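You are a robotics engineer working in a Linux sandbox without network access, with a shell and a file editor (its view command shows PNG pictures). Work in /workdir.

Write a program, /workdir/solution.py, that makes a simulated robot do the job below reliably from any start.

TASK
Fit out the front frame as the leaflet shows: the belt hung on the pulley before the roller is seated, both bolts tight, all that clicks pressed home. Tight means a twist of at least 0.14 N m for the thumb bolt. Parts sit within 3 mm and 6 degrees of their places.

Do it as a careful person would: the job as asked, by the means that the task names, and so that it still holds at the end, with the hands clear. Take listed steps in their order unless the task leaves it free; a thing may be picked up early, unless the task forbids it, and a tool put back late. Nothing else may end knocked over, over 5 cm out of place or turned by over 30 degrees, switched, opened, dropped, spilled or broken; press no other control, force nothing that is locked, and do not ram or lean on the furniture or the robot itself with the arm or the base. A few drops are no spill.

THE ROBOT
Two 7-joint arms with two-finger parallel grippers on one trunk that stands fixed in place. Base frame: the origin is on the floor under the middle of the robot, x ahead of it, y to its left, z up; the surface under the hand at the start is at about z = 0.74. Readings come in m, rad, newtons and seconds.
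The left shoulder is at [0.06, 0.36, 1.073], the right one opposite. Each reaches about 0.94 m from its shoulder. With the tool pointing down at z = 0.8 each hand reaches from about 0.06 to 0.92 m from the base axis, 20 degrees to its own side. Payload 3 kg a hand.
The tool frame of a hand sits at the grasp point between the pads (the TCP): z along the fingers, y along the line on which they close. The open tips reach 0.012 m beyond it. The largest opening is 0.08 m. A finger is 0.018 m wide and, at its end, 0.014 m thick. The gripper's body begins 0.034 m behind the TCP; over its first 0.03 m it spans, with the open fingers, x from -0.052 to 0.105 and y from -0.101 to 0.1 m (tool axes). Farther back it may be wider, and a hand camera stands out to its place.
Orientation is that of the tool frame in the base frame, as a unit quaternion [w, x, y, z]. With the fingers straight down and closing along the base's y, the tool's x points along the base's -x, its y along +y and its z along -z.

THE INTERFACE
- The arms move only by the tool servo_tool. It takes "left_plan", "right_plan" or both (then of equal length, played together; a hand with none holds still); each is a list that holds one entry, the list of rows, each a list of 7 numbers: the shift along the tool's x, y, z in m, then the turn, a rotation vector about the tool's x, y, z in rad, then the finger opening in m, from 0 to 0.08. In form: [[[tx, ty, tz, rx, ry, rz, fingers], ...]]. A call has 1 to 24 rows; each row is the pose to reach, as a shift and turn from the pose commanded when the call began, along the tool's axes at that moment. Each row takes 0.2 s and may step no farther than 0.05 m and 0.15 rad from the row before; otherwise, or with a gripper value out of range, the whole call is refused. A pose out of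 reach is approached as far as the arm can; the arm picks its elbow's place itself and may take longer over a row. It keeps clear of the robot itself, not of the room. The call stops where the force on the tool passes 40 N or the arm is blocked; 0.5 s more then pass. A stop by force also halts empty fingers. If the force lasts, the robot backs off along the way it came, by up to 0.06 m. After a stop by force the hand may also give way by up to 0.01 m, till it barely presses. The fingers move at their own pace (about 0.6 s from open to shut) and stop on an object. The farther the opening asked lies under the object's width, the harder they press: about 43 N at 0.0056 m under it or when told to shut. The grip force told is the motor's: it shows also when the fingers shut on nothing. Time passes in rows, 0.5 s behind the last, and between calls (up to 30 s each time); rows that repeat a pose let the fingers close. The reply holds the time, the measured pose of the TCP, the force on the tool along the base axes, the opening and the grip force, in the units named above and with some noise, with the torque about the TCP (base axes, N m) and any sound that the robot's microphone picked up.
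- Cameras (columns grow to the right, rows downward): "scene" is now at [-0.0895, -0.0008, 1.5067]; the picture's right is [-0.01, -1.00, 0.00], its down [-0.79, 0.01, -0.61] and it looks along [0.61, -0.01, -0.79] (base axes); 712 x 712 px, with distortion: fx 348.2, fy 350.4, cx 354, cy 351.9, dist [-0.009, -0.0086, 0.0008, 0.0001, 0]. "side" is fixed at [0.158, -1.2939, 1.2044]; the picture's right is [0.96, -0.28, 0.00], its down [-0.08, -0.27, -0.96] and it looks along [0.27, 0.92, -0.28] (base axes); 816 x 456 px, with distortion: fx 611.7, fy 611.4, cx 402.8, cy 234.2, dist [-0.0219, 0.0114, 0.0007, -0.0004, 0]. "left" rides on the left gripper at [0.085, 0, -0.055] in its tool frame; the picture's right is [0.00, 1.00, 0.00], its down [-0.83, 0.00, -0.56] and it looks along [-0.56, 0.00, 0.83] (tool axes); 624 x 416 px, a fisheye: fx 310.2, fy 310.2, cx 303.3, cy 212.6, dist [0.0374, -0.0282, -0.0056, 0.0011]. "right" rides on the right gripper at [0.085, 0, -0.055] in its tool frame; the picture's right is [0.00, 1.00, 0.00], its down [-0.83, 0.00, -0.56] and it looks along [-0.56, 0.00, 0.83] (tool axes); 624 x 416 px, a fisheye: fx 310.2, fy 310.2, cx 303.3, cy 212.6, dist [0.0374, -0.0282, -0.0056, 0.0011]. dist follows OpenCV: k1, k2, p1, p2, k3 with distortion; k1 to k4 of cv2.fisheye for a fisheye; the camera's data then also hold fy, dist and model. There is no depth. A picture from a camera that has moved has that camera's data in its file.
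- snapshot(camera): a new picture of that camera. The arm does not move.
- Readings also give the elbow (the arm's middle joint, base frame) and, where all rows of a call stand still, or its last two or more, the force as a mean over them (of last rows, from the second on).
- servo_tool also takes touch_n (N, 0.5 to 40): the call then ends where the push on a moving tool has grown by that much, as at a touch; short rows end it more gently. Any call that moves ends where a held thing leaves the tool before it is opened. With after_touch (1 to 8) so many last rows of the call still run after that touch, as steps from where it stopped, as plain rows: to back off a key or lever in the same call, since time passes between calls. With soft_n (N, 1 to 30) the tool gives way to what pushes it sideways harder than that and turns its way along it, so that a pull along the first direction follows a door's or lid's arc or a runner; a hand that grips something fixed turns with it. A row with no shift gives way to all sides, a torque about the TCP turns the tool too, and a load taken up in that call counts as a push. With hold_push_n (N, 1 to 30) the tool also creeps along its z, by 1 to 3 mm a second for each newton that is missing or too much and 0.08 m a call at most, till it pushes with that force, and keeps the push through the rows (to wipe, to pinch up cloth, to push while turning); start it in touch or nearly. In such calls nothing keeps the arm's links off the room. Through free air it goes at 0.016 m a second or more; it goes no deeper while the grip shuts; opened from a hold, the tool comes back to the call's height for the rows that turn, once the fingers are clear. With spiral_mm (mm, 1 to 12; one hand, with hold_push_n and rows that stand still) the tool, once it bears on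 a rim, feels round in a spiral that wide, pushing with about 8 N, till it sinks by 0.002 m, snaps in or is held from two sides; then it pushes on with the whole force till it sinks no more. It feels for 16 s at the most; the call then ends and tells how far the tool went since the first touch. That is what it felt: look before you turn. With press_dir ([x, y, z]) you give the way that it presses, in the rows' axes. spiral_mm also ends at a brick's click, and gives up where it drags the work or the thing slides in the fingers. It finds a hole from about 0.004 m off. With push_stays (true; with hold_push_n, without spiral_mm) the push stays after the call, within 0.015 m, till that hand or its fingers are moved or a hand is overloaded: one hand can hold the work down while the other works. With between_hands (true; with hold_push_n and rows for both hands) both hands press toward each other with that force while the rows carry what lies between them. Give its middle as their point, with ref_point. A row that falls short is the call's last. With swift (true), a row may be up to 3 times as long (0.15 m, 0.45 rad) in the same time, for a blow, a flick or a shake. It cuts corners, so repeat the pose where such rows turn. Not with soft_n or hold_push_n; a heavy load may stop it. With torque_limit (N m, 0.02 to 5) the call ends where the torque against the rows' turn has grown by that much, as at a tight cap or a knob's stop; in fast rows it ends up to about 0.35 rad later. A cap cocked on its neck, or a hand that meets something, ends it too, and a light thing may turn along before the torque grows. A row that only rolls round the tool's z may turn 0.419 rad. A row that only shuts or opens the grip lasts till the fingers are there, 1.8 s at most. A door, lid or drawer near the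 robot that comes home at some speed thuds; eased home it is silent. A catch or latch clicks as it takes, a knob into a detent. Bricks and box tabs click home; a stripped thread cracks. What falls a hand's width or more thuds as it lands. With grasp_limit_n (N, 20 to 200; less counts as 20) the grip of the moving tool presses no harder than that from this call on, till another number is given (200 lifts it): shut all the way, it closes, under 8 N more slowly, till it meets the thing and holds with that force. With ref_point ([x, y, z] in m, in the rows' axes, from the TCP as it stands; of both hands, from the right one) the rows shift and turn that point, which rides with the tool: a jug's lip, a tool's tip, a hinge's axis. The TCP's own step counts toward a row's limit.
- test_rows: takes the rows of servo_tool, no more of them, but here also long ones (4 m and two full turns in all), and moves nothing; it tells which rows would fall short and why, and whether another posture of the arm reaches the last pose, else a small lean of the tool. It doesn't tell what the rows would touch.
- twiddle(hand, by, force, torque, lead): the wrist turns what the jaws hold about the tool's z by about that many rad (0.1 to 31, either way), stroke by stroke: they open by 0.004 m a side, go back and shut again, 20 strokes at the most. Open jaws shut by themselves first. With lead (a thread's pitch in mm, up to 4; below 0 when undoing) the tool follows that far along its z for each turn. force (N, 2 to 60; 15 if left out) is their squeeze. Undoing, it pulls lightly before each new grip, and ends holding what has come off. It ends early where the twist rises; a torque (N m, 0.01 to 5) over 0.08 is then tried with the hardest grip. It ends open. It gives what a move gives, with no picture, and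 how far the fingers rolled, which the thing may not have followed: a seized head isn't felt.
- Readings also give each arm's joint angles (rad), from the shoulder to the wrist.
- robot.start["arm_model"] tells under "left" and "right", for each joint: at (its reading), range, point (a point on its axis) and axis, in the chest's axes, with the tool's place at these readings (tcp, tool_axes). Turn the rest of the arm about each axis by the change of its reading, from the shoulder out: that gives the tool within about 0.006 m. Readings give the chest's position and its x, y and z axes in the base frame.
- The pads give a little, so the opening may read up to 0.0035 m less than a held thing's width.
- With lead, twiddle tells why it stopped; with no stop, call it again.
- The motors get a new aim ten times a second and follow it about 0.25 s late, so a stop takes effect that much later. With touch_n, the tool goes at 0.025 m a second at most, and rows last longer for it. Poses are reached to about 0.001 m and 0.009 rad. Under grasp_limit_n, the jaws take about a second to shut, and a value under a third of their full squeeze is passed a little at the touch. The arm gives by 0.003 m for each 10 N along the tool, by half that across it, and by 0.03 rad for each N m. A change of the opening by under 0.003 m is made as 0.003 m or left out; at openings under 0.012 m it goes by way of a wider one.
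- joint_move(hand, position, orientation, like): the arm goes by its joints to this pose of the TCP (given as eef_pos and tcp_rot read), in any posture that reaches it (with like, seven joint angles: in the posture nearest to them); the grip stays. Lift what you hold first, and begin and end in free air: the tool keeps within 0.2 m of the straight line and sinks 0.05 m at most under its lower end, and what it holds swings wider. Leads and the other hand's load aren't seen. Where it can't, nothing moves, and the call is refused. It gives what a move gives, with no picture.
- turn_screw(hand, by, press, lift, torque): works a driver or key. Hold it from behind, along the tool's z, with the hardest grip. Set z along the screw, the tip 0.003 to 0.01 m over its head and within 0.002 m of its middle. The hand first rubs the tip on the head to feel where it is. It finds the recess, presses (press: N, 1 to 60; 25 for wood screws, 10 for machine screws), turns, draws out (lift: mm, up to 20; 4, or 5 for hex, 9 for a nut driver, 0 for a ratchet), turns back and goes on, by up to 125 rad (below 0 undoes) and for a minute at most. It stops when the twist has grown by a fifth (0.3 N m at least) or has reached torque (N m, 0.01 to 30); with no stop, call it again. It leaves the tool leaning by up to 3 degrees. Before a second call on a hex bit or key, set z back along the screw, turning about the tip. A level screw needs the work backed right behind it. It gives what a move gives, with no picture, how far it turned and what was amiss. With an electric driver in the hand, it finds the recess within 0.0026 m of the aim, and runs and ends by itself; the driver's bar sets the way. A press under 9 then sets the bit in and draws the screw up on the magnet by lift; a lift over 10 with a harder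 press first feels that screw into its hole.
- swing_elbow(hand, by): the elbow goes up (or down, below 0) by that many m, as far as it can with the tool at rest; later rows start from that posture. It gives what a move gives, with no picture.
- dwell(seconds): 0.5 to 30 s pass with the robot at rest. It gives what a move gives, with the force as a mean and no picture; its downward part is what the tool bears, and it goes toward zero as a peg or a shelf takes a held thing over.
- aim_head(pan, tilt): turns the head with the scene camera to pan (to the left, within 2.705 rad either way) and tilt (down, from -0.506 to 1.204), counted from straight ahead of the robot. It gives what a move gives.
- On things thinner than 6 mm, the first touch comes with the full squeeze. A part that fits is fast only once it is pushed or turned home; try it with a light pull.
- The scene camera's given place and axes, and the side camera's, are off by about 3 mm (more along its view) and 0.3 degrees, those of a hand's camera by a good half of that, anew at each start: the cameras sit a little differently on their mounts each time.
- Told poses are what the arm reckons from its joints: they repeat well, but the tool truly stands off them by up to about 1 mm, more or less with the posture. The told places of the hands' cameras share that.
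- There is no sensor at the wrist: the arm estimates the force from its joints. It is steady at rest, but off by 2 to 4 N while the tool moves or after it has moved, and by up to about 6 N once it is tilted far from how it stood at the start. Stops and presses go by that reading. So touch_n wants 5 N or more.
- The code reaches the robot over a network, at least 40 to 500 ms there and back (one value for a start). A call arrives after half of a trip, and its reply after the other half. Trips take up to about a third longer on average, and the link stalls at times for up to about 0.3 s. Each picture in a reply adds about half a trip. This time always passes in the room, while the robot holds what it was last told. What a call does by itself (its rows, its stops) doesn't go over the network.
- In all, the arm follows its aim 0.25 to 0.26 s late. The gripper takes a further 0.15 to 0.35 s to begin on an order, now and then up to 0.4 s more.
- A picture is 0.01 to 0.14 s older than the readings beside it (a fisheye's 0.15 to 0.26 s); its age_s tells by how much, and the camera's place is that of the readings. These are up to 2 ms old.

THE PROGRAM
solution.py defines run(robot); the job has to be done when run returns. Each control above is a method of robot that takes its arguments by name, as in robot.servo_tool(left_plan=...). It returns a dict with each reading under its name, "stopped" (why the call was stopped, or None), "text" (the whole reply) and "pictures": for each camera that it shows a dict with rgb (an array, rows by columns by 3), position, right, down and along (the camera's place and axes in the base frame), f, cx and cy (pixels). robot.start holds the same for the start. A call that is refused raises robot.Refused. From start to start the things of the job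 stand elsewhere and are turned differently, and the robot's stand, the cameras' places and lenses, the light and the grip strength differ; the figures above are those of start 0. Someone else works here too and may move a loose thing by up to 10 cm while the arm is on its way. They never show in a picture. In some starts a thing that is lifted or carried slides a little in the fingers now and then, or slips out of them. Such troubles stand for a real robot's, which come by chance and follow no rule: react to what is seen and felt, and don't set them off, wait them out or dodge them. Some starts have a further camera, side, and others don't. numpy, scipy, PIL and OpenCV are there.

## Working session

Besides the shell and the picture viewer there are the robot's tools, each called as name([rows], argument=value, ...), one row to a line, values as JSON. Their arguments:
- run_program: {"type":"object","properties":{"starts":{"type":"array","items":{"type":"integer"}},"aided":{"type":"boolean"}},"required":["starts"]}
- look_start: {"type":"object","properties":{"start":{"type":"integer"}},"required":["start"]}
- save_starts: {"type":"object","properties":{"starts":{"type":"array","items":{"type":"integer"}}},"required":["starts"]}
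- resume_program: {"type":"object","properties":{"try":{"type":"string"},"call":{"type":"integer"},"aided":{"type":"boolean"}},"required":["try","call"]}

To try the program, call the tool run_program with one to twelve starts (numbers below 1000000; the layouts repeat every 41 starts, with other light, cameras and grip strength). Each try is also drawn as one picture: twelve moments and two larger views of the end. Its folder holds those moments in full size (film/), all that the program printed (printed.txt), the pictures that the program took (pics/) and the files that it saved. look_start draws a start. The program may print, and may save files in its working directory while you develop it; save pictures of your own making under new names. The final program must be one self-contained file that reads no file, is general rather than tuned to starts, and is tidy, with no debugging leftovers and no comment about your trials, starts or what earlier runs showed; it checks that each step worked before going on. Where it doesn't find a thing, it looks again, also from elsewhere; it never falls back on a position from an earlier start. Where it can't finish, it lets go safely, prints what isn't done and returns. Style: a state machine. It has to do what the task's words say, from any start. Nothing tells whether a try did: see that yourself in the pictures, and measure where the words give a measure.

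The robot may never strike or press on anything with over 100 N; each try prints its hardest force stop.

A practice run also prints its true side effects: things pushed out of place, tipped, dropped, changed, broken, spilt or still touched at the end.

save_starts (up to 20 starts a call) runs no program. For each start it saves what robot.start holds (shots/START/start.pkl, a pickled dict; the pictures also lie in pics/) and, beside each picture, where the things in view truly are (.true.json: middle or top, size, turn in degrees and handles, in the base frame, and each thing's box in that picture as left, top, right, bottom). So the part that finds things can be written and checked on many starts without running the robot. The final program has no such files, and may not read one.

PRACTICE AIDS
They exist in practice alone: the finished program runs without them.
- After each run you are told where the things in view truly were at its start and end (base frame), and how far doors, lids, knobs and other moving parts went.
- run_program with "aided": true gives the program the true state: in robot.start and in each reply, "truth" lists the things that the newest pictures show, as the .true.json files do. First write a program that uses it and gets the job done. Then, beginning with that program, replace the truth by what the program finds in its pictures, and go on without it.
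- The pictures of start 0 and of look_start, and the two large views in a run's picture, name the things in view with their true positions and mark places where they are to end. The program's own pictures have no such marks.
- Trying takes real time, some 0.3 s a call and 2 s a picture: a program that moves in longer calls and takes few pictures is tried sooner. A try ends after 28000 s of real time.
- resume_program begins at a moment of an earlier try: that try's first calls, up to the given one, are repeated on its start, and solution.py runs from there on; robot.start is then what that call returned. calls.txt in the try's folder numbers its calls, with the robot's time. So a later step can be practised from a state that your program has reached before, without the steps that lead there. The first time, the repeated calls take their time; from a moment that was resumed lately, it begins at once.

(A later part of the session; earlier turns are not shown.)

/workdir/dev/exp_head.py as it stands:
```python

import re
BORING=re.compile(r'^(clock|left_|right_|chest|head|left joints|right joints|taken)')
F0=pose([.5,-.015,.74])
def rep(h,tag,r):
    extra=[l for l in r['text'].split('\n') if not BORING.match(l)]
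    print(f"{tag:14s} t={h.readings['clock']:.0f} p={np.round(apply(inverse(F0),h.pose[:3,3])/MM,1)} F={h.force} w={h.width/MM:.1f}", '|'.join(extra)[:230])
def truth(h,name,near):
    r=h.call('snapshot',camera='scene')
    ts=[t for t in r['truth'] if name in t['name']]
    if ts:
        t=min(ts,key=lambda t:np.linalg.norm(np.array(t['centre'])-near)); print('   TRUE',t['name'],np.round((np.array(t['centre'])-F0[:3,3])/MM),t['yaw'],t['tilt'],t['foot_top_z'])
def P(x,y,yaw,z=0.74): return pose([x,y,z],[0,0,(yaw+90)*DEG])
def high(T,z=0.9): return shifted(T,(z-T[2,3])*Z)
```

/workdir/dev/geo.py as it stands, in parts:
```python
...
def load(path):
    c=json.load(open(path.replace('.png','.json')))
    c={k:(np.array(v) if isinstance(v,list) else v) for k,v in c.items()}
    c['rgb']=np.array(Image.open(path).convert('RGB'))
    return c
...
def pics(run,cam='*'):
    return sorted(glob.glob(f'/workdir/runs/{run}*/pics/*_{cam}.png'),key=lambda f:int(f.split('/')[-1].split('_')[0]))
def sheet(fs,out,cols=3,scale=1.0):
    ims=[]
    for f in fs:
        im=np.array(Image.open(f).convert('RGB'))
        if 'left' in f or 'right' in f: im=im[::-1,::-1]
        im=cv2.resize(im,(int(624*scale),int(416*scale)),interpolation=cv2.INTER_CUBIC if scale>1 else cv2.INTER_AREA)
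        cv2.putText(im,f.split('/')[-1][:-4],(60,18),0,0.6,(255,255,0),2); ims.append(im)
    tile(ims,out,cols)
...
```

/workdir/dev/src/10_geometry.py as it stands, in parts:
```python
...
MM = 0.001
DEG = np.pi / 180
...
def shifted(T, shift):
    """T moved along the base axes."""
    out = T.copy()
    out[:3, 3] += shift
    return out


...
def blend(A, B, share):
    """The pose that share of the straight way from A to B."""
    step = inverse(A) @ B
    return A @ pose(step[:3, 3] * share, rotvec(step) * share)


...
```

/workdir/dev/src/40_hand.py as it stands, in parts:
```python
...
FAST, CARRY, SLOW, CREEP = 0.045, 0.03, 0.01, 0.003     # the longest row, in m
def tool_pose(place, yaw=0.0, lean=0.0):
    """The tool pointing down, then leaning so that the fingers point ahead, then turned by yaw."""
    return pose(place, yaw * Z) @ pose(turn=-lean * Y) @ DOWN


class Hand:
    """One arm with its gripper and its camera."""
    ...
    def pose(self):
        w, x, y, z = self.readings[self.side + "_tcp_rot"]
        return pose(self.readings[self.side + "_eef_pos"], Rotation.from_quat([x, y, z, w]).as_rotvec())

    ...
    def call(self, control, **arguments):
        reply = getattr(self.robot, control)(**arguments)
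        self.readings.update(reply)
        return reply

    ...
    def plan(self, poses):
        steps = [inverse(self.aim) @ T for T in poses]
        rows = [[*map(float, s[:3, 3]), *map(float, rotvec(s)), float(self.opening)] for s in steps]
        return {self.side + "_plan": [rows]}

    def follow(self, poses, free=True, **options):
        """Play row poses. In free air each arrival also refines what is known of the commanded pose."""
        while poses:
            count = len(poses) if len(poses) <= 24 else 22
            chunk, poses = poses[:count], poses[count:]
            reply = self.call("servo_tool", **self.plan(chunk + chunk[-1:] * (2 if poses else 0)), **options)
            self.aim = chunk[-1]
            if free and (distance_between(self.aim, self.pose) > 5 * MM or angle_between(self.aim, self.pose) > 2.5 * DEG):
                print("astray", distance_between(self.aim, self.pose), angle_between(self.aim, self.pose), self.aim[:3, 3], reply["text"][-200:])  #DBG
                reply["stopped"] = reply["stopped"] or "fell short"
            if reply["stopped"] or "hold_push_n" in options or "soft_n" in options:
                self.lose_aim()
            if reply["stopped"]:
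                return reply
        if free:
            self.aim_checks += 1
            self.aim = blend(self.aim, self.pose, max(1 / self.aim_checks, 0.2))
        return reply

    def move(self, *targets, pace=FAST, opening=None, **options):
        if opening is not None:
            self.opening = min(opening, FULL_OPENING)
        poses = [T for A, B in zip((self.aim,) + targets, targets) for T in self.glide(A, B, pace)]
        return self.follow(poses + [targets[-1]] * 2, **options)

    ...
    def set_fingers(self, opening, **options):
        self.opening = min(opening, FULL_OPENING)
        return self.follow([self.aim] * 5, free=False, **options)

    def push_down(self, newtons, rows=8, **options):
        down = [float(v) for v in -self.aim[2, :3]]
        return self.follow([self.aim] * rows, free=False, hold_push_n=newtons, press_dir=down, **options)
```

run_program(starts=[1], aided=true)

```text
start 1: the program ran to its end; ended at 74 s after 55 calls; force stops 0; side effects: none; picture: runs/008_start1/film.png
truly, at the start (base frame, m): drive roller middle [0.313, -0.015, 0.813], turned -90.0 degrees; ribbed belt middle [0.319, -0.423, 0.744], turned -81.0 degrees; frame wheel middle [0.44, 0.39, 0.769], turned -90.0 degrees; motor pad middle [0.608, 0.353, 0.749], turned -114.0 degrees; frame wheel middle [0.44, -0.42, 0.769], turned -90.0 degrees; motor pad middle [0.642, -0.425, 0.749], turned -117.0 degrees; finned power module middle [0.31, 0.373, 0.755], turned -93.0 degrees; capacitor middle [0.373, 0.358, 0.758], turned -92.0 degrees; cord grommet middle [0.35, 0.251, 0.751], turned 34.0 degrees; wheel hood middle [0.452, 0.305, 0.754], turned -101.0 degrees; deck cushion middle [0.549, 0.284, 0.747], turned -88.0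 degrees; corner bumper middle [0.599, 0.272, 0.75], turned -60.0 degrees; thumb bolt middle [0.525, 0.39, 0.763], turned -90.0 degrees; wheel hood middle [0.452, -0.349, 0.754], turned -103.0 degrees; deck cushion middle [0.433, -0.281, 0.747], turned -85.0 degrees; corner bumper middle [0.63, -0.318, 0.75], turned -76.0 degrees
truly, at the end (base frame, m): drive roller middle [0.313, -0.015, 0.813], turned -90.0 degrees; ribbed belt middle [0.319, -0.423, 0.744], turned -81.0 degrees; frame wheel middle [0.44, 0.39, 0.769], turned -90.0 degrees; motor pad middle [0.608, 0.353, 0.749], turned -114.0 degrees; frame wheel middle [0.44, -0.42, 0.769], turned -90.0 degrees; motor pad middle [0.642, -0.425, 0.749], turned -117.0 degrees; finned power module middle [0.31, 0.373, 0.755], turned -93.0 degrees; capacitor middle [0.373, 0.358, 0.758], turned -92.0 degrees; cord grommet middle [0.35, 0.251, 0.751], turned 34.0 degrees; wheel hood middle [0.452, 0.305, 0.754], turned -101.0 degrees; deck cushion middle [0.549, 0.284, 0.747], turned -88.0 degrees; corner bumper middle [0.599, 0.272, 0.75], turned -60.0 degrees; thumb bolt middle [0.525, 0.39, 0.763], turned -90.0 degrees; wheel hood middle [0.452, -0.349, 0.754], turned -103.0 degrees; deck cushion middle [0.433, -0.281, 0.747], turned -85.0 degrees; corner bumper middle [0.63, -0.318, 0.75], turned -76.0 degrees
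.0], [0.0, 1.0, 0.0], [0.0, 0.0, 1.0]]
head pan, tilt: [-0.061, 0.876]
above [ 0.6014 -0.0598  0.8303] [ 0.6005 -0.0599  0.8301] [0.312, 0.567, 0.199, 1.951, -0.18, 0.639, 0.627] [0.2812, -0.272, 1.296]
touch          t=60 p=[100.6 -44.5  82.3] F=[-0.1  0.3  0.6] w=0.0 stopped in row 8 (right hand): the force on the tool changed by as much as was asked; the commanded pose now lies on the row's line, as far along as the tool got
t [ 0.6006 -0.0595  0.8223] [ 0.6006 -0.0595  0.8223] [0.316, 0.583, 0.194, 1.95, -0.183, 0.625, 0.63] [0.2839, -0.2699, 1.2921]
dw             t=61 p=[100.7 -44.6  82.2] F=[0.  0.2 0.7] w=0.0 
up [ 0.5997 -0.0602  0.8297] [ 0.6  -0.06  0.83] [0.312, 0.564, 0.197, 1.957, -0.178, 0.634, 0.627] [0.2808, -0.2721, 1.2971]
touch          t=65 p=[100.2 -45.1  82.5] F=[-0.8 -0.4  1. ] w=0.0 stopped in row 7 (right hand): the force on the tool changed by as much as was asked; the commanded pose now lies on the row's line, as far along as the tool got
t [ 0.6002 -0.0601  0.8225] [ 0.6002 -0.0601  0.8225] [0.316, 0.581, 0.194, 1.953, -0.182, 0.623, 0.628] [0.2839, -0.2699, 1.2929]
clock: 67.0
left_eef_pos: [0.325, 0.3598, 0.9022]
left_tcp_rot: [0.002, -0.694, 0.72, -0.003]
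left_wrist_force: [-0.7, -0.2, -0.9]
left_mean force: [-0.74, -0.21, -0.89]
left_wrist_torque: [0.02, -0.05, -0.18]
left_width: 0.08
left_finger_force: 0.1
left_joint angles: [-1.492, -0.145, 1.398, 2.606, -2.873, -0.572, -1.93]
left_elbow: [0.1389, 0.3218, 1.3881]
right_eef_pos: [0.6003, -0.06, 0.8224]
right_tcp_rot: [0.001, 0.001, 1.0, 0.0]
right_wrist_force: [-10.9, -6.8, 28.2]
right_mean force: [-9.86, -6.03, 25.04]
right_wrist_torque: [0.08, 0.32, 0.14]
right_width: 0.0
right_finger_force: 25.3
right_joint angles: [0.316, 0.583, 0.194, 1.948, -0.182, 0.627, 0.627]
right_elbow: [0.2849, -0.2701, 1.292]
right joints allow a turn about the tool's z of: [2.094, -4.712]
chest position: [-0.0006, -0.0004, 1.0729]
chest axes: [[1.0, 0.0, 0.0008], [0.0, 1.0, 0.0001], [-0.0008, -0.0001, 1.0]]
head pan, tilt: [-0.061, 0.876]
p [ 0.6003 -0.06    0.8224] [ 0.6003 -0.06    0.8224] [0.316, 0.583, 0.194, 1.948, -0.182, 0.627, 0.627] [0.2849, -0.2701, 1.292]
dw             t=69 p=[100.3 -45.   82.4] F=[-11.   -6.7  28.2] w=0.0 
zero           t=70 p=[100.3 -45.   82.4] F=[-11.   -6.8  28.3] w=0.0 
up [ 0.5998 -0.0605  0.8373] [ 0.6  -0.06  0.85] [0.312, 0.55, 0.199, 1.957, -0.171, 0.651, 0.621] [0.2781, -0.2731, 1.3]
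dw             t=74 p=[ 99.8 -45.4  97.3] F=[-1.  -0.6 -1.3] w=0.0
```

```bash
cd /workdir; head -70 runs/008_start1/printed.txt | cut -c1-520
```

```text
0.31 -90 left hand would fall short: row 4, 5, 6 (row 4: joint 2, 4 at its end (1 is at the shoulder); short by 0.006 m and 0.0 rad; another posture of the arm reaches the last pose)
0.31 0 left hand would fall short: row 4, 5, 6 (row 4: joint 2, 4 at its end (1 is at the shoulder); short by 0.006 m and 0.0 rad; another posture of the arm reaches the last pose)
0.31 90 left hand would fall short: row 4, 5, 6 (row 4: joint 2, 4 at its end (1 is at the shoulder); short by 0.006 m and 0.0 rad; another posture of the arm reaches the last pose)
0.28 -90 left hand would fall short: row 4, 5, 6 (row 4: the arm would meet the robot's body; short by 0.055 m and 0.0 rad; another posture of the arm reaches the last pose)
0.28 0 left hand would fall short: row 4, 5, 6 (row 4: joint 2, 4 at its end (1 is at the shoulder); short by 0.037 m and 0.0 rad; another posture of the arm reaches the last pose)
0.28 90 left hand would fall short: row 4, 5, 6 (row 4: joint 4 at its end (1 is at the shoulder); short by 0.042 m and 0.0 rad; another posture of the arm reaches the last pose)
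hover [0.4201 0.3796 0.9503] [0.42   0.3799 0.9501] [0.356, -0.408, -0.45, 2.808, -0.267, 0.721, -1.433] [0.0189, 0.4142, 1.3931]
swing          t=11 p=[-80.  394.9 210. ] F=[-0.3  1.2 -1.3] w=80.0 
swung [0.42   0.3799 0.95  ] [0.42   0.3799 0.9501] [0.956, -0.714, -1.093, 2.758, -0.806, 0.941, -1.038] [0.0169, 0.5479, 1.3371]
  0.31 -90 left hand would fall short: row 2, 3, 4 (row 2: joint 4 at its end (1 is at the shoulder); short by 0.007 m and 0.0 rad; another posture of the arm reaches the last pose)
  0.28 -90 left hand would fall short: row 2, 3, 4 (row 2: joint 2, 4 at its end (1 is at the shoulder); short by 0.036 m and 0.0 rad; another posture of the arm reaches the last pose)
swing          t=12 p=[-79.9 394.9 210.1] F=[ 0.2  1.3 -1.1] w=80.0 
swung [0.4201 0.3799 0.9501] [0.42   0.3799 0.9501] [1.11, -0.958, -1.229, 2.728, -1.016, 1.14, -0.89] [0.0219, 0.6121, 1.277]
  0.31 -90 left hand would fall short: row 2, 3, 4 (row 2: joint 4 at its end (1 is at the shoulder); short by 0.007 m and 0.0 rad; another posture of the arm reaches the last pose)
  0.28 -90 left hand would fall short: row 2, 3, 4 (row 2: joint 2, 4 at its end (1 is at the shoulder); short by 0.036 m and 0.0 rad; another posture of the arm reaches the last pose)
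swing          t=14 p=[-79.8 395.3 210.2] F=[ 0.7  0.9 -0.5] w=80.0 
swung [0.4202 0.3803 0.9502] [0.42   0.3799 0.9501] [1.199, -1.178, -1.285, 2.707, -1.152, 1.33, -0.801] [0.0311, 0.652, 1.2151]
  0.31 -90 left hand would fall short: row 2, 3, 4 (row 2: joint 4 at its end (1 is at the shoulder); short by 0.007 m and 0.0 rad; another posture of the arm reaches the last pose)
  0.28 -90 left hand would fall short: row 2, 3, 4 (row 2: joint 2, 4 at its end (1 is at the shoulder); short by 0.036 m and 0.0 rad; another posture of the arm reaches the last pose)
astray 0.03564070706369331 0.004472803943605812 [0.28 0.35 0.9 ] 911]
left joints allow a turn about the tool's z of: [1.222, -4.363]
chest position: [-0.0, 0.0, 1.0729]
chest axes: [[1.0, 0.0, 0.0], [0.0, 1.0, 0.0], [0.0, 0.0, 1.0]]
head pan, tilt: [-0.061, 0.876]
m              t=19 p=[-187.1  372.3  171.6] F=[ 2.6  0.6 -1.4] w=80.0 left hand out of reach, approached as far as the arm can: row 5 (row 5: joint 2, 4 at its end (1 is at the shoulder); short by 0.023 m and 0.0 rad)
m [0.3129 0.3573 0.9116] [0.3129 0.3573 0.9116] [-0.977, -1.723, 1.389, 3.035, 1.405, 1.737, -2.443] [-0.0491, 0.0542, 1.04]
astray 0.08619280712449273 0.003160517478704134 [0.28 0.35 0.83] ]
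left joints allow a turn about the tool's z of: [1.222, -4.363]
chest position: [-0.0001, 0.0, 1.0729]
chest axes: [[1.0, 0.0, 0.0], [0.0, 1.0, 0.0], [0.0, 0.0, 1.0]]
head pan, tilt: [-0.061, 0.876]
m              t=20 p=[-187.2  372.   169.4] F=[ 2.5  1.3 -1.1] w=80.0 left hand out of reach, approached as far as the arm can: row 1 (row 1: joint 2, 4 at its end (1 is at the shoulder); short by 0.013 m and 0.0 rad)
m [0.3128 0.357  0.9094] [0.3128 0.357  0.9094] [-0.974, -1.717, 1.398, 3.037, 1.412, 1.731, -2.442] [-0.0498, 0.0542, 1.0409]
astray 0.03503227083704396 0.00905029050446734 [0.28 0.35 0.92] ft joints allow a turn about the tool's z of: [1.222, -4.363]
chest position: [-0.0, 0.0, 1.0729]
chest axes: [[1.0, 0.0, -0.0001], [0.0, 1.0, 0.0], [0.0001, 0.0, 1.0]]
head pan, tilt: [-0.061, 0.876]
m [0.3129 0.3557 0.9094] [0.3129 0.3557 0.9094] [-0.977, -1.714, 1.396, 3.03, 1.405, 1.735, -2.44] [-0.049, 0.054, 1.0421]
back [0.5401 0.1212 0.9519] [0.5401 0.1212 0.9519] [-1.332, -1.351, 1.464, 2.135, 1.333, 1.543, -1.902] [0.0672, 0.0433, 1.1499]
back [0.4192 0.3799 0.9498] [0.4196 0.38   0.9499] [-1.358, -1.342, 1.304, 2.7, 1.236, 1.473, -2.499] [0.074, 0.047, 1.1659]
jm             t=34 p=[-220.2  364.8  140. ] F=[ 0.2 -1.2  0.4] w=80.0 
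jm [0.2798 0.3498 0.88  ] [0.28 0.35 0.88] [-1.417, -0.349, 1.237, 2.806, -2.48, -0.555, 0.785] [0.1241, 0.2659, 1.3791]
  down left hand would fall short: row 2 (row 2: joint 1 at its end (1 is at the shoulder); short by 0.009 m and 0.0 rad; another posture of the arm reaches the last pose)
astray 0.11017082190852526 0.002828852427532382 [0.42 0.38 0.95] allow a turn about the tool's z of: [4.887, -0.873]
chest position: [-0.0, 0.0002, 1.0729]
chest axes: [[1.0, 0.0, -0.0001], [0.0, 1.0, -0.0002], [0.0001, 0.0002, 1.0]]
head pan, tilt: [-0.061, 0.876]
back [0.3235 0.3594 0.901 ] [0.3235 0.3594 0.901 ] [-1.508, -0.154, 1.41, 2.611, -2.855, -0.576, 1.23] [0.139, 0.319, 1.387]
astray 0.08746136070288406 2.451990516636728 [0.40456  0.376704 0.94216 ] ]
left joints allow a turn about the tool's z of: [5.061, -0.698]
chest position: [-0.0001, 0.0, 1.0729]
chest axes: [[1.0, 0.0, 0.0], [0.0, 1.0, 0.0], [0.0, 0.0, 1.0]]
head pan, tilt: [-0.061, 0.876]
hover [0.3287 0.3604 0.9018] [0.3287 0.3604 0.9018] [-1.553, -0.157, 1.45, 2.597, -2.85, -0.576, 1.41] [0.1409, 0.3191, 1.3869]
swing          t=37 p=[-171.3  375.3  161.8] F=[-0.7  1.5 -1.8] w=80.0 left hand out of reach, approached as far as the arm can: row 1
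swung [0.3287 0.3603 0.9018] [0.3287 0.3604 0.9018] [-1.552, -0.155, 1.45, 2.597, -2.852, -0.576, 1.408] [0.1409, 0.3191, 1.3869]
  0.31 90 left hand would fall short: row 1, 2, 3, 4 (row 1: joint 6, 7 at its end (1 is at the shoulder); short by 0.005 m and 0.698 rad; another posture of the arm reaches the last pose)
  0.28 90 left hand would fall short: row 1, 2, 3, 4 (row 1: joint 6, 7 at its end (1 is at the shoulder); short by 0.011 m and 0.646 rad; another posture of the arm reaches the last pose)
swing          t=38 p=[-171.3  375.4  161.8] F=[-0.7  1.5 -1.7] w=80.0 left hand out of reach, approached as far as the arm can: row 1
swung [0.3287 0.3604 0.9018] [0.3287 0.3604 0.9018] [-1.552, -0.155, 1.45, 2.597, -2.852, -0.576, 1.408] [0.1409, 0.3191, 1.3869]
  0.31 90 left hand would fall short: row 1, 2, 3, 4 (row 1: joint 6, 7 at its end (1 is at the shoulder); short by 0.005 m and 0.698 rad; another posture of the arm reaches the last pose)
  0.28 90 left hand would fall short: row 1, 2, 3, 4 (row 1: joint 6, 7 at its end (1 is at the shoulder); short by 0.011 m and 0.646 rad; another posture of the arm reaches the last pose)
swing          t=39 p=[-171.3  375.4  161.8] F=[-0.7  1.5 -1.8] w=80.0 left hand out of reach, approached as far as the arm can: row 1
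swung [0.3287 0.3604 0.9018] [0.3287 0.3604 0.9018] [-1.552, -0.155, 1.45, 2.597, -2.852, -0.576, 1.408] [0.1409, 0.3191, 1.3869]
  0.31 90 left hand would fall short: row 1, 2, 3, 4 (row 1: joint 6, 7 at its end (1 is at the shoulder); short by 0.005 m and 0.698 rad; another posture of the arm reaches the last pose)
  0.28 90 left hand would fall short: row 1, 2, 3, 4 (row 1: joint 6, 7 at its end (1 is at the shoulder); short by 0.011 m and 0.646 rad; another posture of the arm reaches the last pose)
astray 0.030760329999876813 1.8625433768291677 [0.28423478 0.35090435 0.90015652] joints allow a turn about the tool's z of: [5.76, 0.0]
chest position: [-0.0001, -0.0001, 1.0729]
chest axes: [[1.0, 0.0, 0.0], [0.0, 1.0, 0.0001], [0.0, -0.0001, 1.0]]
head pan, tilt: [-0.061, 0.876]
```

```bash
cd /workdir/dev
python3 - <<'EOF'
s=open('src/40_hand.py').read()
s=s.replace('''            reply = self.call("servo_tool", **self.plan(chunk + chunk[-1:] * (2 if poses else 0)), **options)
            self.aim = chunk[-1]
''','''            reply = self.call("servo_tool", **self.plan(chunk + chunk[-1:] * (2 if poses else 0)), **options)
            start, self.aim = self.aim, chunk[-1]
            if "on the row's line" in reply["text"]:
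                way = self.aim[:3, 3] - start[:3, 3]
                self.aim = blend(start, self.aim, (self.pose[:3, 3] - start[:3, 3]) @ way / max(way @ way, 1e-9))
                return reply
''')
open('src/40_hand.py','w').write(s)
EOF
cat > exp3.py <<'EOF'
def run(robot):
    rd=dict(robot.start); rd.setdefault('arm_model',{'left':{'point':[[.06,.36,0]]},'right':{'point':[[.06,-.36,0]]}})
    L=Hand(robot,'left',rd); R=Hand(robot,'right',rd)
    def park(h): h.move(high(h.aim,0.95),tool_pose([.6,.45*h.outward,1.05]))
    def snap(h,name=None,near=None):
        r=h.call('snapshot',camera=h.side)
        ts=[t for t in r['truth'] if name and name in t['name']]
        if ts:
            t=min(ts,key=lambda t:np.linalg.norm(np.array(t['centre'])-near)); print('   TRUE',t['name'],np.round((np.array(t['centre'])-F0[:3,3])/MM),t['yaw'],t['tilt'],t['foot_top_z'])
            if np.linalg.norm(np.array(t['centre'])-near)<.12: return t
    def ok(r):
        if r['stopped']: print(r['text']); raise SystemExit
    def down(h,tag,depth,n,pace=.002):
        r=h.move(shifted(h.aim,-depth*MM*Z),pace=pace,free=False,touch_n=n); rep(h,tag,r); return r
    def pick(h,name,T,g,w,rnd,shut=0):
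        ok(h.move(high(h.aim),high(T@g),shifted(T@g,.08*Z),opening=(w+14)*MM))
        t=snap(h,name,T[:3,3])
        if t and np.linalg.norm(np.array(t['centre'][:2])-T[:2,3])>2*MM:
            T=P(*t['centre'][:2],-90 if rnd else t['yaw']); print('MOVED'); return pick(h,name,T,g,w,rnd,shut)
        G=T@g; ok(h.move(G,pace=SLOW))
        rep(h,name+' grip',h.set_fingers(shut*MM)); return G
    def job(h,name,T,seat,gyaw,gz,w,rim,off=(0,0),rnd=False,short=0,py=0,shut=0,top=None):
        g=tool_pose([0,0,gz*MM],gyaw*DEG)
        S0=F0@pose(np.array(seat)*MM,py*DEG*Z)@g; S=shifted(S0,[off[0]*MM,off[1]*MM,0])
        G=pick(h,name,T,g,w,rnd,shut)
        ok(h.move(high(G),high(S),shifted(S,(rim+15)*MM*Z),pace=CARRY))
        rep(h,' above',h.move(shifted(S,(rim+4)*MM*Z),pace=CREEP)); snap(h,name,S[:3,3])
        print('   seat z',seat[2]+gz)
        down(h,' down',rim+4-(short or -4),6)
        if not short:
            if h.pose[2,3]-S[2,3]>(rim-3)*MM: rep(h,' spiral',h.push_down(12,spiral_mm=4))
            down(h,' p14',(h.pose[2,3]-S[2,3])/MM+9,14,.001); down(h,' p28',(h.pose[2,3]-S[2,3])/MM+15,28,.001)
        rep(h,' open',h.set_fingers((w+7)*MM))
        ok(h.move(shifted(h.aim,.04*Z),pace=SLOW)); snap(h,name,S[:3,3])
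        if top:
            h.set_fingers(0); h.move(high(S0,.74+(top+12+5)*MM),pace=SLOW)
            print('   top z',top+12)
            down(h,' t6',12,6,.001); down(h,' t14',12,14,.001); down(h,' t28',18,28,.001)
            ok(h.move(shifted(h.aim,.04*Z),pace=SLOW,opening=.08)); snap(h,name,S[:3,3])
    park(L); park(R)
    job(R,'module',P(.3102,.3733,-92.8),(42,130.5,34),90,32,44,13,top=64.4)
    park(R)
    job(L,'capacitor',P(.3734,.358,-90),(42,30,34),0,32,25,11,rnd=True)
    job(L,'pad',P(.6077,.3526,-90),(48,-40,34),0,16,24,13,rnd=True,shut=21,top=52)
    park(L)
    job(R,'pad',P(.642,-.425,-90),(48,-110,34),0,16,24,13,rnd=True,shut=19)
    job(R,'sensor',P(.349,-.2804,-58.1),(15.5,-166,34),0,44,16,17,top=76)
    job(R,'breaker',P(.311,-.2865,-90),(99.3,59.5,70),0,21,15,6.5,top=94)
    park(R)
    job(L,'grommet',P(.350,.251,34),(99.7,0,58.5),-180,25.5,18,11.5,py=180,top=81)
    job(L,'switch',P(.2776,.2401,-19.8),(99.6,118.6,70),0,21,28,6.4,top=90)
    job(L,'frame wheel',P(.44,.39,-90),(40,241,15.5),0,56,15.3,15,short=13,top=70)
    park(L)
    job(R,'frame wheel',P(.44,-.42,-90),(40,-241,15.5),0,56,15.3,15,short=13,top=70)
    job(R,'hood',P(.452,-.349,-103),(40,-241,50),90,24,62.5,20,top=78)
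    park(R)
    job(L,'hood',P(.452,.305,-101),(40,241,50),-90,24,62.5,20,top=78)
    park(L)
EOF
cat src/10_geometry.py src/40_hand.py exp_head.py exp3.py > ../solution.py
python3 -c "
import numpy as np
for p,s in (((.311,-.2865),-1),((.2776,.2401),1),((.349,-.2804),-1),((.35,.251),1)): print(np.hypot(p[0]-.06,p[1]-.36*s))"
```

```text
0.2615401498814283
0.24844671460898815
0.299761838798737
0.30980800506119915
```

```bash
cd /workdir/dev; cat fitframe.py ff3.py fp.py; python3 -c "
import pickle,numpy as np
p,T,ps=pickle.load(open('ff3.pkl','rb')); print({k:round(float(v),2) for k,v in p.items()}); print(np.round(T,4)); print(len(ps))"
```

```text
from lib0 import *
import pickle
p=dict(x0=-116,x1=84,x2=112,yi=197,yo=219.5,zb=25,zt=70,s0=-16,s1=6,sz=58,tx=-5,tz=30,lipx=-2,lipz=34,wx0=-110,wx1=106,wyi=193,wyo=223,wz=21,
 bx0=11,bx1=15,bx2=67,bx3=71,byo=254,bz0=30,bz1=50,cy0=223,cy1=228,cy2=247,cy3=252,cx0=18,cx1=36,cx2=45,cx3=63,cz=58,
 pin1x=48,pin1y=-38.5,pin2x=48,pin2y=-109,pind=7,pinz=44,mx=41,my1=82,my2=177,md=5,mz=43,
 cux=-102,cuy=209,cud=7,cuz=77.5,bux=100,buy=196,bud=7,buz=77.5,hx=-60.5,hy=208.5,hd=8,
 capx=41,capy=32,capd=33,capi=27,capz=38,senx=12,seny=-165,senw=20,senl=25,seniw=14,senil=19,senz=42,
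 swx=98,swy=120,sww=26,swl=38,swiw=20,swil=32,swz=75,brx=98,bry=57,brd=24,bri=18,brz=75,lx0=90,lx1=106,ly0=-132,ly1=-52)
def model(p):
    g=type('o',(),p); S=[]
    S+=[Solid((g.x1,g.x2),(-g.yo,g.s0),(g.zb,g.zt)),Solid((g.x1,g.x2),(g.s1,g.yo),(g.zb,g.zt)),Solid((g.x1,g.x2),(g.s0,g.s1),(g.zb,g.sz)),
        Solid((g.tx,g.x1),(-g.yi,g.yi),(g.zb,g.tz)),Solid((g.tx,g.lipx),(-g.yi,g.yi),(g.tz,g.lipz)),Solid((g.lx0,g.lx1),(g.ly0,g.ly1),(g.zt,g.zt))]
    for s in (-1,1):
        S+=[Solid((g.x0,g.x1),(s*g.yi,s*g.yo),(g.zb,g.zt)),Solid((g.wx0,g.wx1),(s*g.wyi,s*g.wyo),(0,g.wz)),Solid((g.wx0+1,g.wx1-1),(s*g.ryi,s*g.ryo),(g.wz,g.zb)),
            Solid((g.bx0,g.bx1),(s*g.yo,s*g.byo),(g.bz0,g.bz1)),Solid((g.bx2,g.bx3),(s*g.yo,s*g.byo),(g.bz0,g.bz1)),
            post(g.cud,(g.zt,g.cuz),(g.cux,s*g.cuy)),post(g.bud,(g.zt,g.buz),(g.bux,s*g.buy)),post(g.hd,(g.zt,g.zt),(g.hx,s*g.hy))]
        for ya,yb in ((g.cy0,g.cy1),(g.cy2,g.cy3)):
            S+=[Solid((g.bx1,g.bx2),(s*ya,s*yb),(g.cz0,g.nz)),Solid((g.cx0,g.cx1),(s*ya,s*yb),(g.nz,g.cz)),Solid((g.cx2,g.cx3),(s*ya,s*yb),(g.nz,g.cz))]
    S+=[post(g.pind,(g.tz,g.pinz),(g.pin1x,g.pin1y)),post(g.pind,(g.tz,g.pinz),(g.pin2x,g.pin2y)),post(g.md,(g.tz,g.mz),(g.mx,g.my1)),post(g.md,(g.tz,g.mz),(g.mx,g.my2)),
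        post(g.capd,(g.tz,g.capz),(g.capx,g.capy)),post(g.capi,(g.capz,g.capz),(g.capx,g.capy)),
        post(g.brd,(g.zt,g.brz),(g.brx,g.bry)),post(g.bri,(g.brz,g.brz),(g.brx,g.bry)),
        block(g.senw,g.senl,(g.tz,g.senz),(g.senx,g.seny)),block(g.seniw,g.senil,(g.senz,g.senz),(g.senx,g.seny)),
        block(g.sww,g.swl,(g.zt,g.swz),(g.swx,g.swy)),block(g.swiw,g.swil,(g.swz,g.swz),(g.swx,g.swy))]
    return S
T=pose([.5,-.015,.74])
def getviews():
    fs=[f for h in ('right','left') for f in geo.pics('005',h)[1:22]]+[f for h in ('right','left') for f in geo.pics('004',h)[1:22]]
    return [V(f) for f in fs],[i//21 for i in range(len(fs))]
if __name__=='__main__':
    views,groups=getviews(); mounts={g:np.zeros(6) for g in groups}
    p,T=bundle(views,groups,model,p,T,['x0','x1','x2','yi','yo','zt','tx','lx0','lx1','ly0','ly1','wx0','wyi','wyo'],[9,8,7,6,5,4,4],mounts,spacing=4*MM)
    print({k:round(float(v),1) for k,v in p.items() if v!=round(v,1)}); print({g:np.round(m*1000,1) for g,m in mounts.items()})
    pickle.dump((p,mounts,[v.slack for v in views]),open('ff.pkl','wb'))
    B=[Body(model(p),T)]
    tile([overlay(views[i],B,3,apply(T,np.array(c)*MM),1.6,(780,520)) for i,c in ((9,(40,-230,50)),(8,(-60,-209,50)),(12,(20,-170,40)),(24,(70,70,50)))],'/tmp/a.png',2)
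from fitframe import *
views,groups=getviews()
p,mounts,sl=pickle.load(open('ff2.pkl','rb'))
for v,s in zip(views,sl): v.slack=s
p.update(x0=-118,x1=85,x2=115,yi=200,yo=220,zb=30,zt=70,s0=-9.5,s1=9.5,sz=59,tz=34,tx=-3,lipx=0,lipz=40,wz=27,bx0=7.5,bx1=12,bx2=68,bx3=72.5,byo=258.5,cx0=12,cx3=68,cx1=35.5,cx2=44.5,cy0=226,cy1=231,cy2=251,cy3=256,hx=-60,hy=210,
 pin1x=48,pin2x=48,pin1y=-40,pin2y=-110,pinz=48,mz=48,mx=42,my1=83,my2=177,cux=-102,cuy=210,bux=100,buy=198,capx=42,capy=30,capd=33,capi=28,capz=45,senx=16,seny=-166,senw=20,senl=24,seniw=14,senil=18,senz=50,swx=100,swy=120,swl=37,sww=27,swil=31,swiw=21,swz=78,brx=100,bry=60,brd=23,bri=18,brz=78)
fixed='yi yo zt zb hx hy'.split()
p,T=bundle(views,groups,model,p,T,[k for k in p if k not in fixed],[3,2.5,2,2,2],mounts,spacing=3*MM,maxd=0.3,pose_free=(0,1,2))
print({k:round(float(v),1) for k,v in p.items()}); print(T[:3,3],{g:np.round(m*1000,1) for g,m in mounts.items()}); print(np.std([v.slack for v in views[:42]],0)*1000,np.std([v.slack for v in views[42:]],0)*1000)
pickle.dump((p,T,{v.name:v.pose for v in views}),open('ff3.pkl','wb'))
for g in (0,1):
    print(np.round([v.pose[:3,:3]@v.slack[:3]*1000 for v,gg in zip(views,groups) if gg==g],1).T)
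from lib0 import *
import sys
vs=calibrated(); T0=pose([.5,-.015,.74])
def P(x,y,yaw,z=0.74): return pose([x,y,z],[0,0,(yaw+90)*DEG])
def G(p): return type('o',(),p)
def S(n,k,x,y):
    v=[v for v in vs if '004_start1' in v.name and '/%03d_'%n in v.name][0]
    c=dict(v.c,position=v.pose[:3,3],right=v.pose[:3,0],down=v.pose[:3,1],along=v.pose[:3,2])
    return (c,(623-(x-530*(k%3))/0.85,415-(y-353*(k//3))/0.85))
np.set_printoptions(precision=4,suppress=True)
if 0:
  print('sens top',geo.tri([S(43,5,1160,503),S(41,4,763,471),S(38,3,364,625),S(36,2,1416,155)]))
  print('brk top',geo.tri([S(43,5,1176,566),S(41,4,741,515),S(38,3,311,677),S(36,2,1418,202)]))
  print('sw top',geo.tri([S(93,5,1498,612),S(91,4,898,533),S(88,3,299,684),S(86,2,1267,243)]))
M={
'swsock':(T0,dict(x=99,y=118,w=24,l=34,iw=19,il=29,z=76),lambda g:[block(g.w,g.l,(70,g.z),(g.x,g.y)),block(g.iw,g.il,(g.z,g.z),(g.x,g.y))],()),
'brsock':(T0,dict(x=99,y=59,w=21,iw=17,z=76),lambda g:[post(g.w,(70,g.z),(g.x,g.y)),post(g.iw,(g.z,g.z),(g.x,g.y))],()),
'module':(P(.31,.373,-93),dict(w=52,l=110,h=3,bw=46,bl=78,bh=17,fw=2,fl=76,fp=6.5,fh=30,hd=6,hy=47),lambda g:[block(g.w,g.l,(0,g.h)),block(g.bw,g.bl,(g.h,g.bh))]+[block(g.fw,g.fl,(g.bh,g.fh),(k*g.fp,0)) for k in np.arange(-3.5,4)]+[post(g.hd,(g.h,g.h),(0,s*g.hy)) for s in (-1,1)],(0,1,5)),
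'cap':(P(.373,.358,-90),dict(d=25,h=36,i=20),lambda g:[post(g.d,(0,g.h)),post(g.i,(g.h,g.h))],(0,1)),
'pad':(P(.608,.353,-90),dict(d=32,h=4,d2=24,h2=18,i=7.5),lambda g:[post(g.d,(0,g.h)),post(g.d2,(g.h,g.h2)),post(g.i,(g.h2,g.h2))],(0,1)),
'sensor':(P(.349,-.277,-65),dict(w=12,l=16,h=36,e=4,ez=27),lambda g:[block(g.w,g.l,(0,g.h)),spot(g.e,-g.w/2,g.ez)],(0,1,5)),
'breaker':(P(.309,-.280,-90),dict(d=16,h=20,d2=10,h2=26),lambda g:[post(g.d,(0,g.h)),post(g.d2,(g.h,g.h2))],(0,1)),
'switch':(P(.272,.240,-15),dict(w=18,l=28,h=14,w2=13,l2=22,h2=18),lambda g:[block(g.w,g.l,(0,g.h)),block(g.w2,g.l2,(g.h,g.h2))],(0,1,5)),
'grommet':(P(.35,.251,34),dict(l=31,w=18,h=21,L=37,W=28,H=22,e=7,ez=10),lambda g:[block(g.l,g.w,(0,g.h))]+[Solid((s*g.l/2,s*g.L/2),span(0,g.W),(0,g.H)) for s in (-1,1)]+[spot(g.e,s*g.L/2,g.ez) for s in (-1,1)],(0,1,5)),
'wheel':(P(.44,.39,-90),dict(d=50,w=16,z=29,a=8,l=29,sx=46,sy=42,sz=4,r0=15,r1=23,ry=30,rz=9),lambda g:[drum(g.d,span(0,g.w),g.z),drum(g.a,span(0,g.l),g.z),block(g.sx,g.sy,(0,g.sz))]+[Solid((s*g.r0,s*g.r1),span(0,g.ry),(g.sz,g.rz)) for s in (-1,1)],(0,1)),
'hood':(P(.452,.305,-101),dict(l=63,w=36,h=28),lambda g:[block(g.l,g.w,(0,g.h))],(0,1,5)),
'bolt':(P(.525,-.42,-90),dict(d=24,z0=31,z1=43,w=34,h=20),lambda g:[post(g.d,(g.z0,g.z1)),block(g.w,g.w,(0,g.h))],(0,1)),
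'bumper':(P(.63,-.318,-90),dict(d=28,h=16,d2=24,h2=20),lambda g:[post(g.d,(0,g.h)),post(g.d2,(g.h,g.h2))],(0,1)),
'cushion':(P(.433,-.281,-90),dict(d=26,h=14),lambda g:[post(g.d,(0,g.h))],(0,1)),
'belt':(P(.319,-.423,-90),dict(d=100,i=93,h=9),lambda g:[post(g.d,(0,g.h)),post(g.i,(g.h,g.h))],(0,1)),
'roller':(P(.313,-.015,-90,.813),dict(d=40,y1=182,p0=-152,p1=-155,p2=-170,p3=-173,pd=72,gd=64,hd=30,hy=-180,sd=12,fy=199,ey=223,fw=14,fh=8,ho=8,hoy=210,cl=240,cw=56,ch=5,u0=100,u1=114,uw=46,uh=60),
 lambda g:[drum(g.d,(g.p0,g.y1)),drum(g.pd,(g.p0,g.p1)),drum(g.gd,(g.p1,g.p2)),drum(g.pd,(g.p2,g.p3)),drum(g.hd,(g.p3,g.hy)),drum(g.sd,(-g.fy,g.fy)),block(g.cw,g.cl,(-73,-73+g.ch))]+[q for s in (-1,1) for q in (Solid(span(0,g.fw),(s*g.fy,s*g.ey),span(0,g.fh)),post(g.ho,(g.fh/2,g.fh/2),(0,s*g.hoy)),Solid(span(0,g.uw),(s*g.u0,s*g.u1),(-73+g.ch,-73+g.uh)))],(0,1,2)),
}
def go(names,out='/tmp/a.png',size=(260,220),n=3,cols=6,reach=[5,4,3,3,2.5,2,2,2]):
  ims=[]
  for k in names:
    T,p,m,pf=M[k]; mod=lambda p:m(G(p)); c=apply(T,mod(p)[0].centre)
    def okv(v,c):
        u=v.project(c).astype(int); return np.linalg.norm(v.pose[:3,3]-c)<0.27 and 20<=u[0]<604 and 20<=u[1]<396 and v.mask[u[1],u[0]]
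    cs=[c] if k!='roller' else [c+[0,.17,0],c+[0,-.19,0]]
    use=[v for v in vs if any(okv(v,c) for c in cs) and (k not in('cap','grommet') or '004_s' in v.name)]
    if pf: p,T=bundle(use,[0]*len(use),mod,p,T,[],[7,5,4,3],{0:np.zeros(6)},False,pose_free=pf,quiet=True)
    p,T=bundle(use,[0]*len(use),mod,p,T,list(p),reach,{0:np.zeros(6)},False,pose_free=pf,quiet=True,spacing=1.5*MM)
    print(k,len(use),np.round(T[:3,3]*1000,1),round(rotvec(T)[2]/DEG-90,1),{a:round(float(b),1) for a,b in p.items()})
    for c in cs:
      use.sort(key=lambda v:np.linalg.norm(v.pose[:3,3]-c)+('005_s' in v.name)+(not okv(v,c)))
      sz=min(max(s.half.max() for s in mod(p)),0.06)
      for v in use[:n]: ims.append(overlay(v,[Body(mod(p),T)],min(8,size[1]*0.3/(sz*310/np.linalg.norm(v.pose[:3,3]-c))),c,1.4,size))
  tile(ims,out,cols)
if __name__=='__main__': go(list(M)[:-1],size=(260,190))
{'x0': -117.49, 'x1': 84.75, 'x2': 114.28, 'yi': 200.0, 'yo': 220.0, 'zb': 30.0, 'zt': 70.0, 's0': -9.52, 's1': 9.27, 'sz': 58.48, 'tx': -2.9, 'tz': 34.72, 'lipx': -0.38, 'lipz': 38.11, 'wx0': -111.09, 'wx1': 109.05, 'wyi': 195.64, 'wyo': 223.84, 'wz': 26.67, 'bx0': 7.02, 'bx1': 11.84, 'bx2': 67.82, 'bx3': 72.73, 'byo': 259.82, 'bz0': 30.73, 'bz1': 50.16, 'cy0': 225.9, 'cy1': 231.08, 'cy2': 250.94, 'cy3': 256.05, 'cx0': 11.9, 'cx1': 35.46, 'cx2': 44.35, 'cx3': 67.93, 'cz': 56.18, 'pin1x': 47.84, 'pin1y': -40.19, 'pin2x': 47.93, 'pin2y': -110.02, 'pind': 5.77, 'pinz': 46.4, 'mx': 41.78, 'my1': 83.55, 'my2': 177.74, 'md': 3.79, 'mz': 46.38, 'cux': -102.03, 'cuy': 210.36, 'cud': 6.28, 'cuz': 79.1, 'bux': 100.11, 'buy': 198.25, 'bud': 7.09, 'buz': 78.47, 'hx': -60.0, 'hy': 210.0, 'hd': 6.37, 'capx': 41.87, 'capy': 29.78, 'capd': 32.04, 'capi': 27.02, 'capz': 44.97, 'senx': 15.71, 'seny': -166.34, 'senw': 18.89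, 'senl': 23.42, 'seniw': 13.88, 'senil': 17.5, 'senz': 51.32, 'swx': 100.59, 'swy': 120.52, 'sww': 26.7, 'swl': 36.35, 'swiw': 22.92, 'swil': 32.95, 'swz': 77.52, 'brx': 99.77, 'bry': 59.68, 'brd': 22.5, 'bri': 18.07, 'brz': 77.41, 'lx0': 92.75, 'lx1': 107.06, 'ly0': -127.84, 'ly1': -52.5, 'ryi': 195.99, 'ryo': 223.65, 'cz0': 30.9, 'nz': 41.1}
[[ 1.      0.      0.      0.5   ]
 [ 0.      1.      0.     -0.015 ]
 [ 0.      0.      1.      0.7401]
 [ 0.      0.      0.      1.    ]]
84
```

```bash
cd /workdir/dev; python3 -c "
import geo
fs=geo.pics('005'); print(len(fs)); print([f.split('/')[-1] for f in fs])
fs=[f for f in fs if 'left' in f or 'right' in f][2:]
geo.sheet(fs[::4][:12],'/tmp/s.png',cols=3,scale=1.0)
"
```

```text
46
['000_scene.png', '000_left.png', '000_right.png', '000_side.png', '005_right.png', '008_right.png', '012_right.png', '016_right.png', '019_right.png', '023_right.png', '027_right.png', '030_right.png', '034_right.png', '038_right.png', '041_right.png', '045_right.png', '049_right.png', '053_right.png', '056_right.png', '060_right.png', '064_right.png', '067_right.png', '071_right.png', '075_right.png', '079_right.png', '084_left.png', '088_left.png', '091_left.png', '095_left.png', '098_left.png', '102_left.png', '106_left.png', '109_left.png', '113_left.png', '116_left.png', '120_left.png', '124_left.png', '127_left.png', '131_left.png', '134_left.png', '138_left.png', '141_left.png', '144_left.png', '148_left.png', '151_left.png', '155_left.png']
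```

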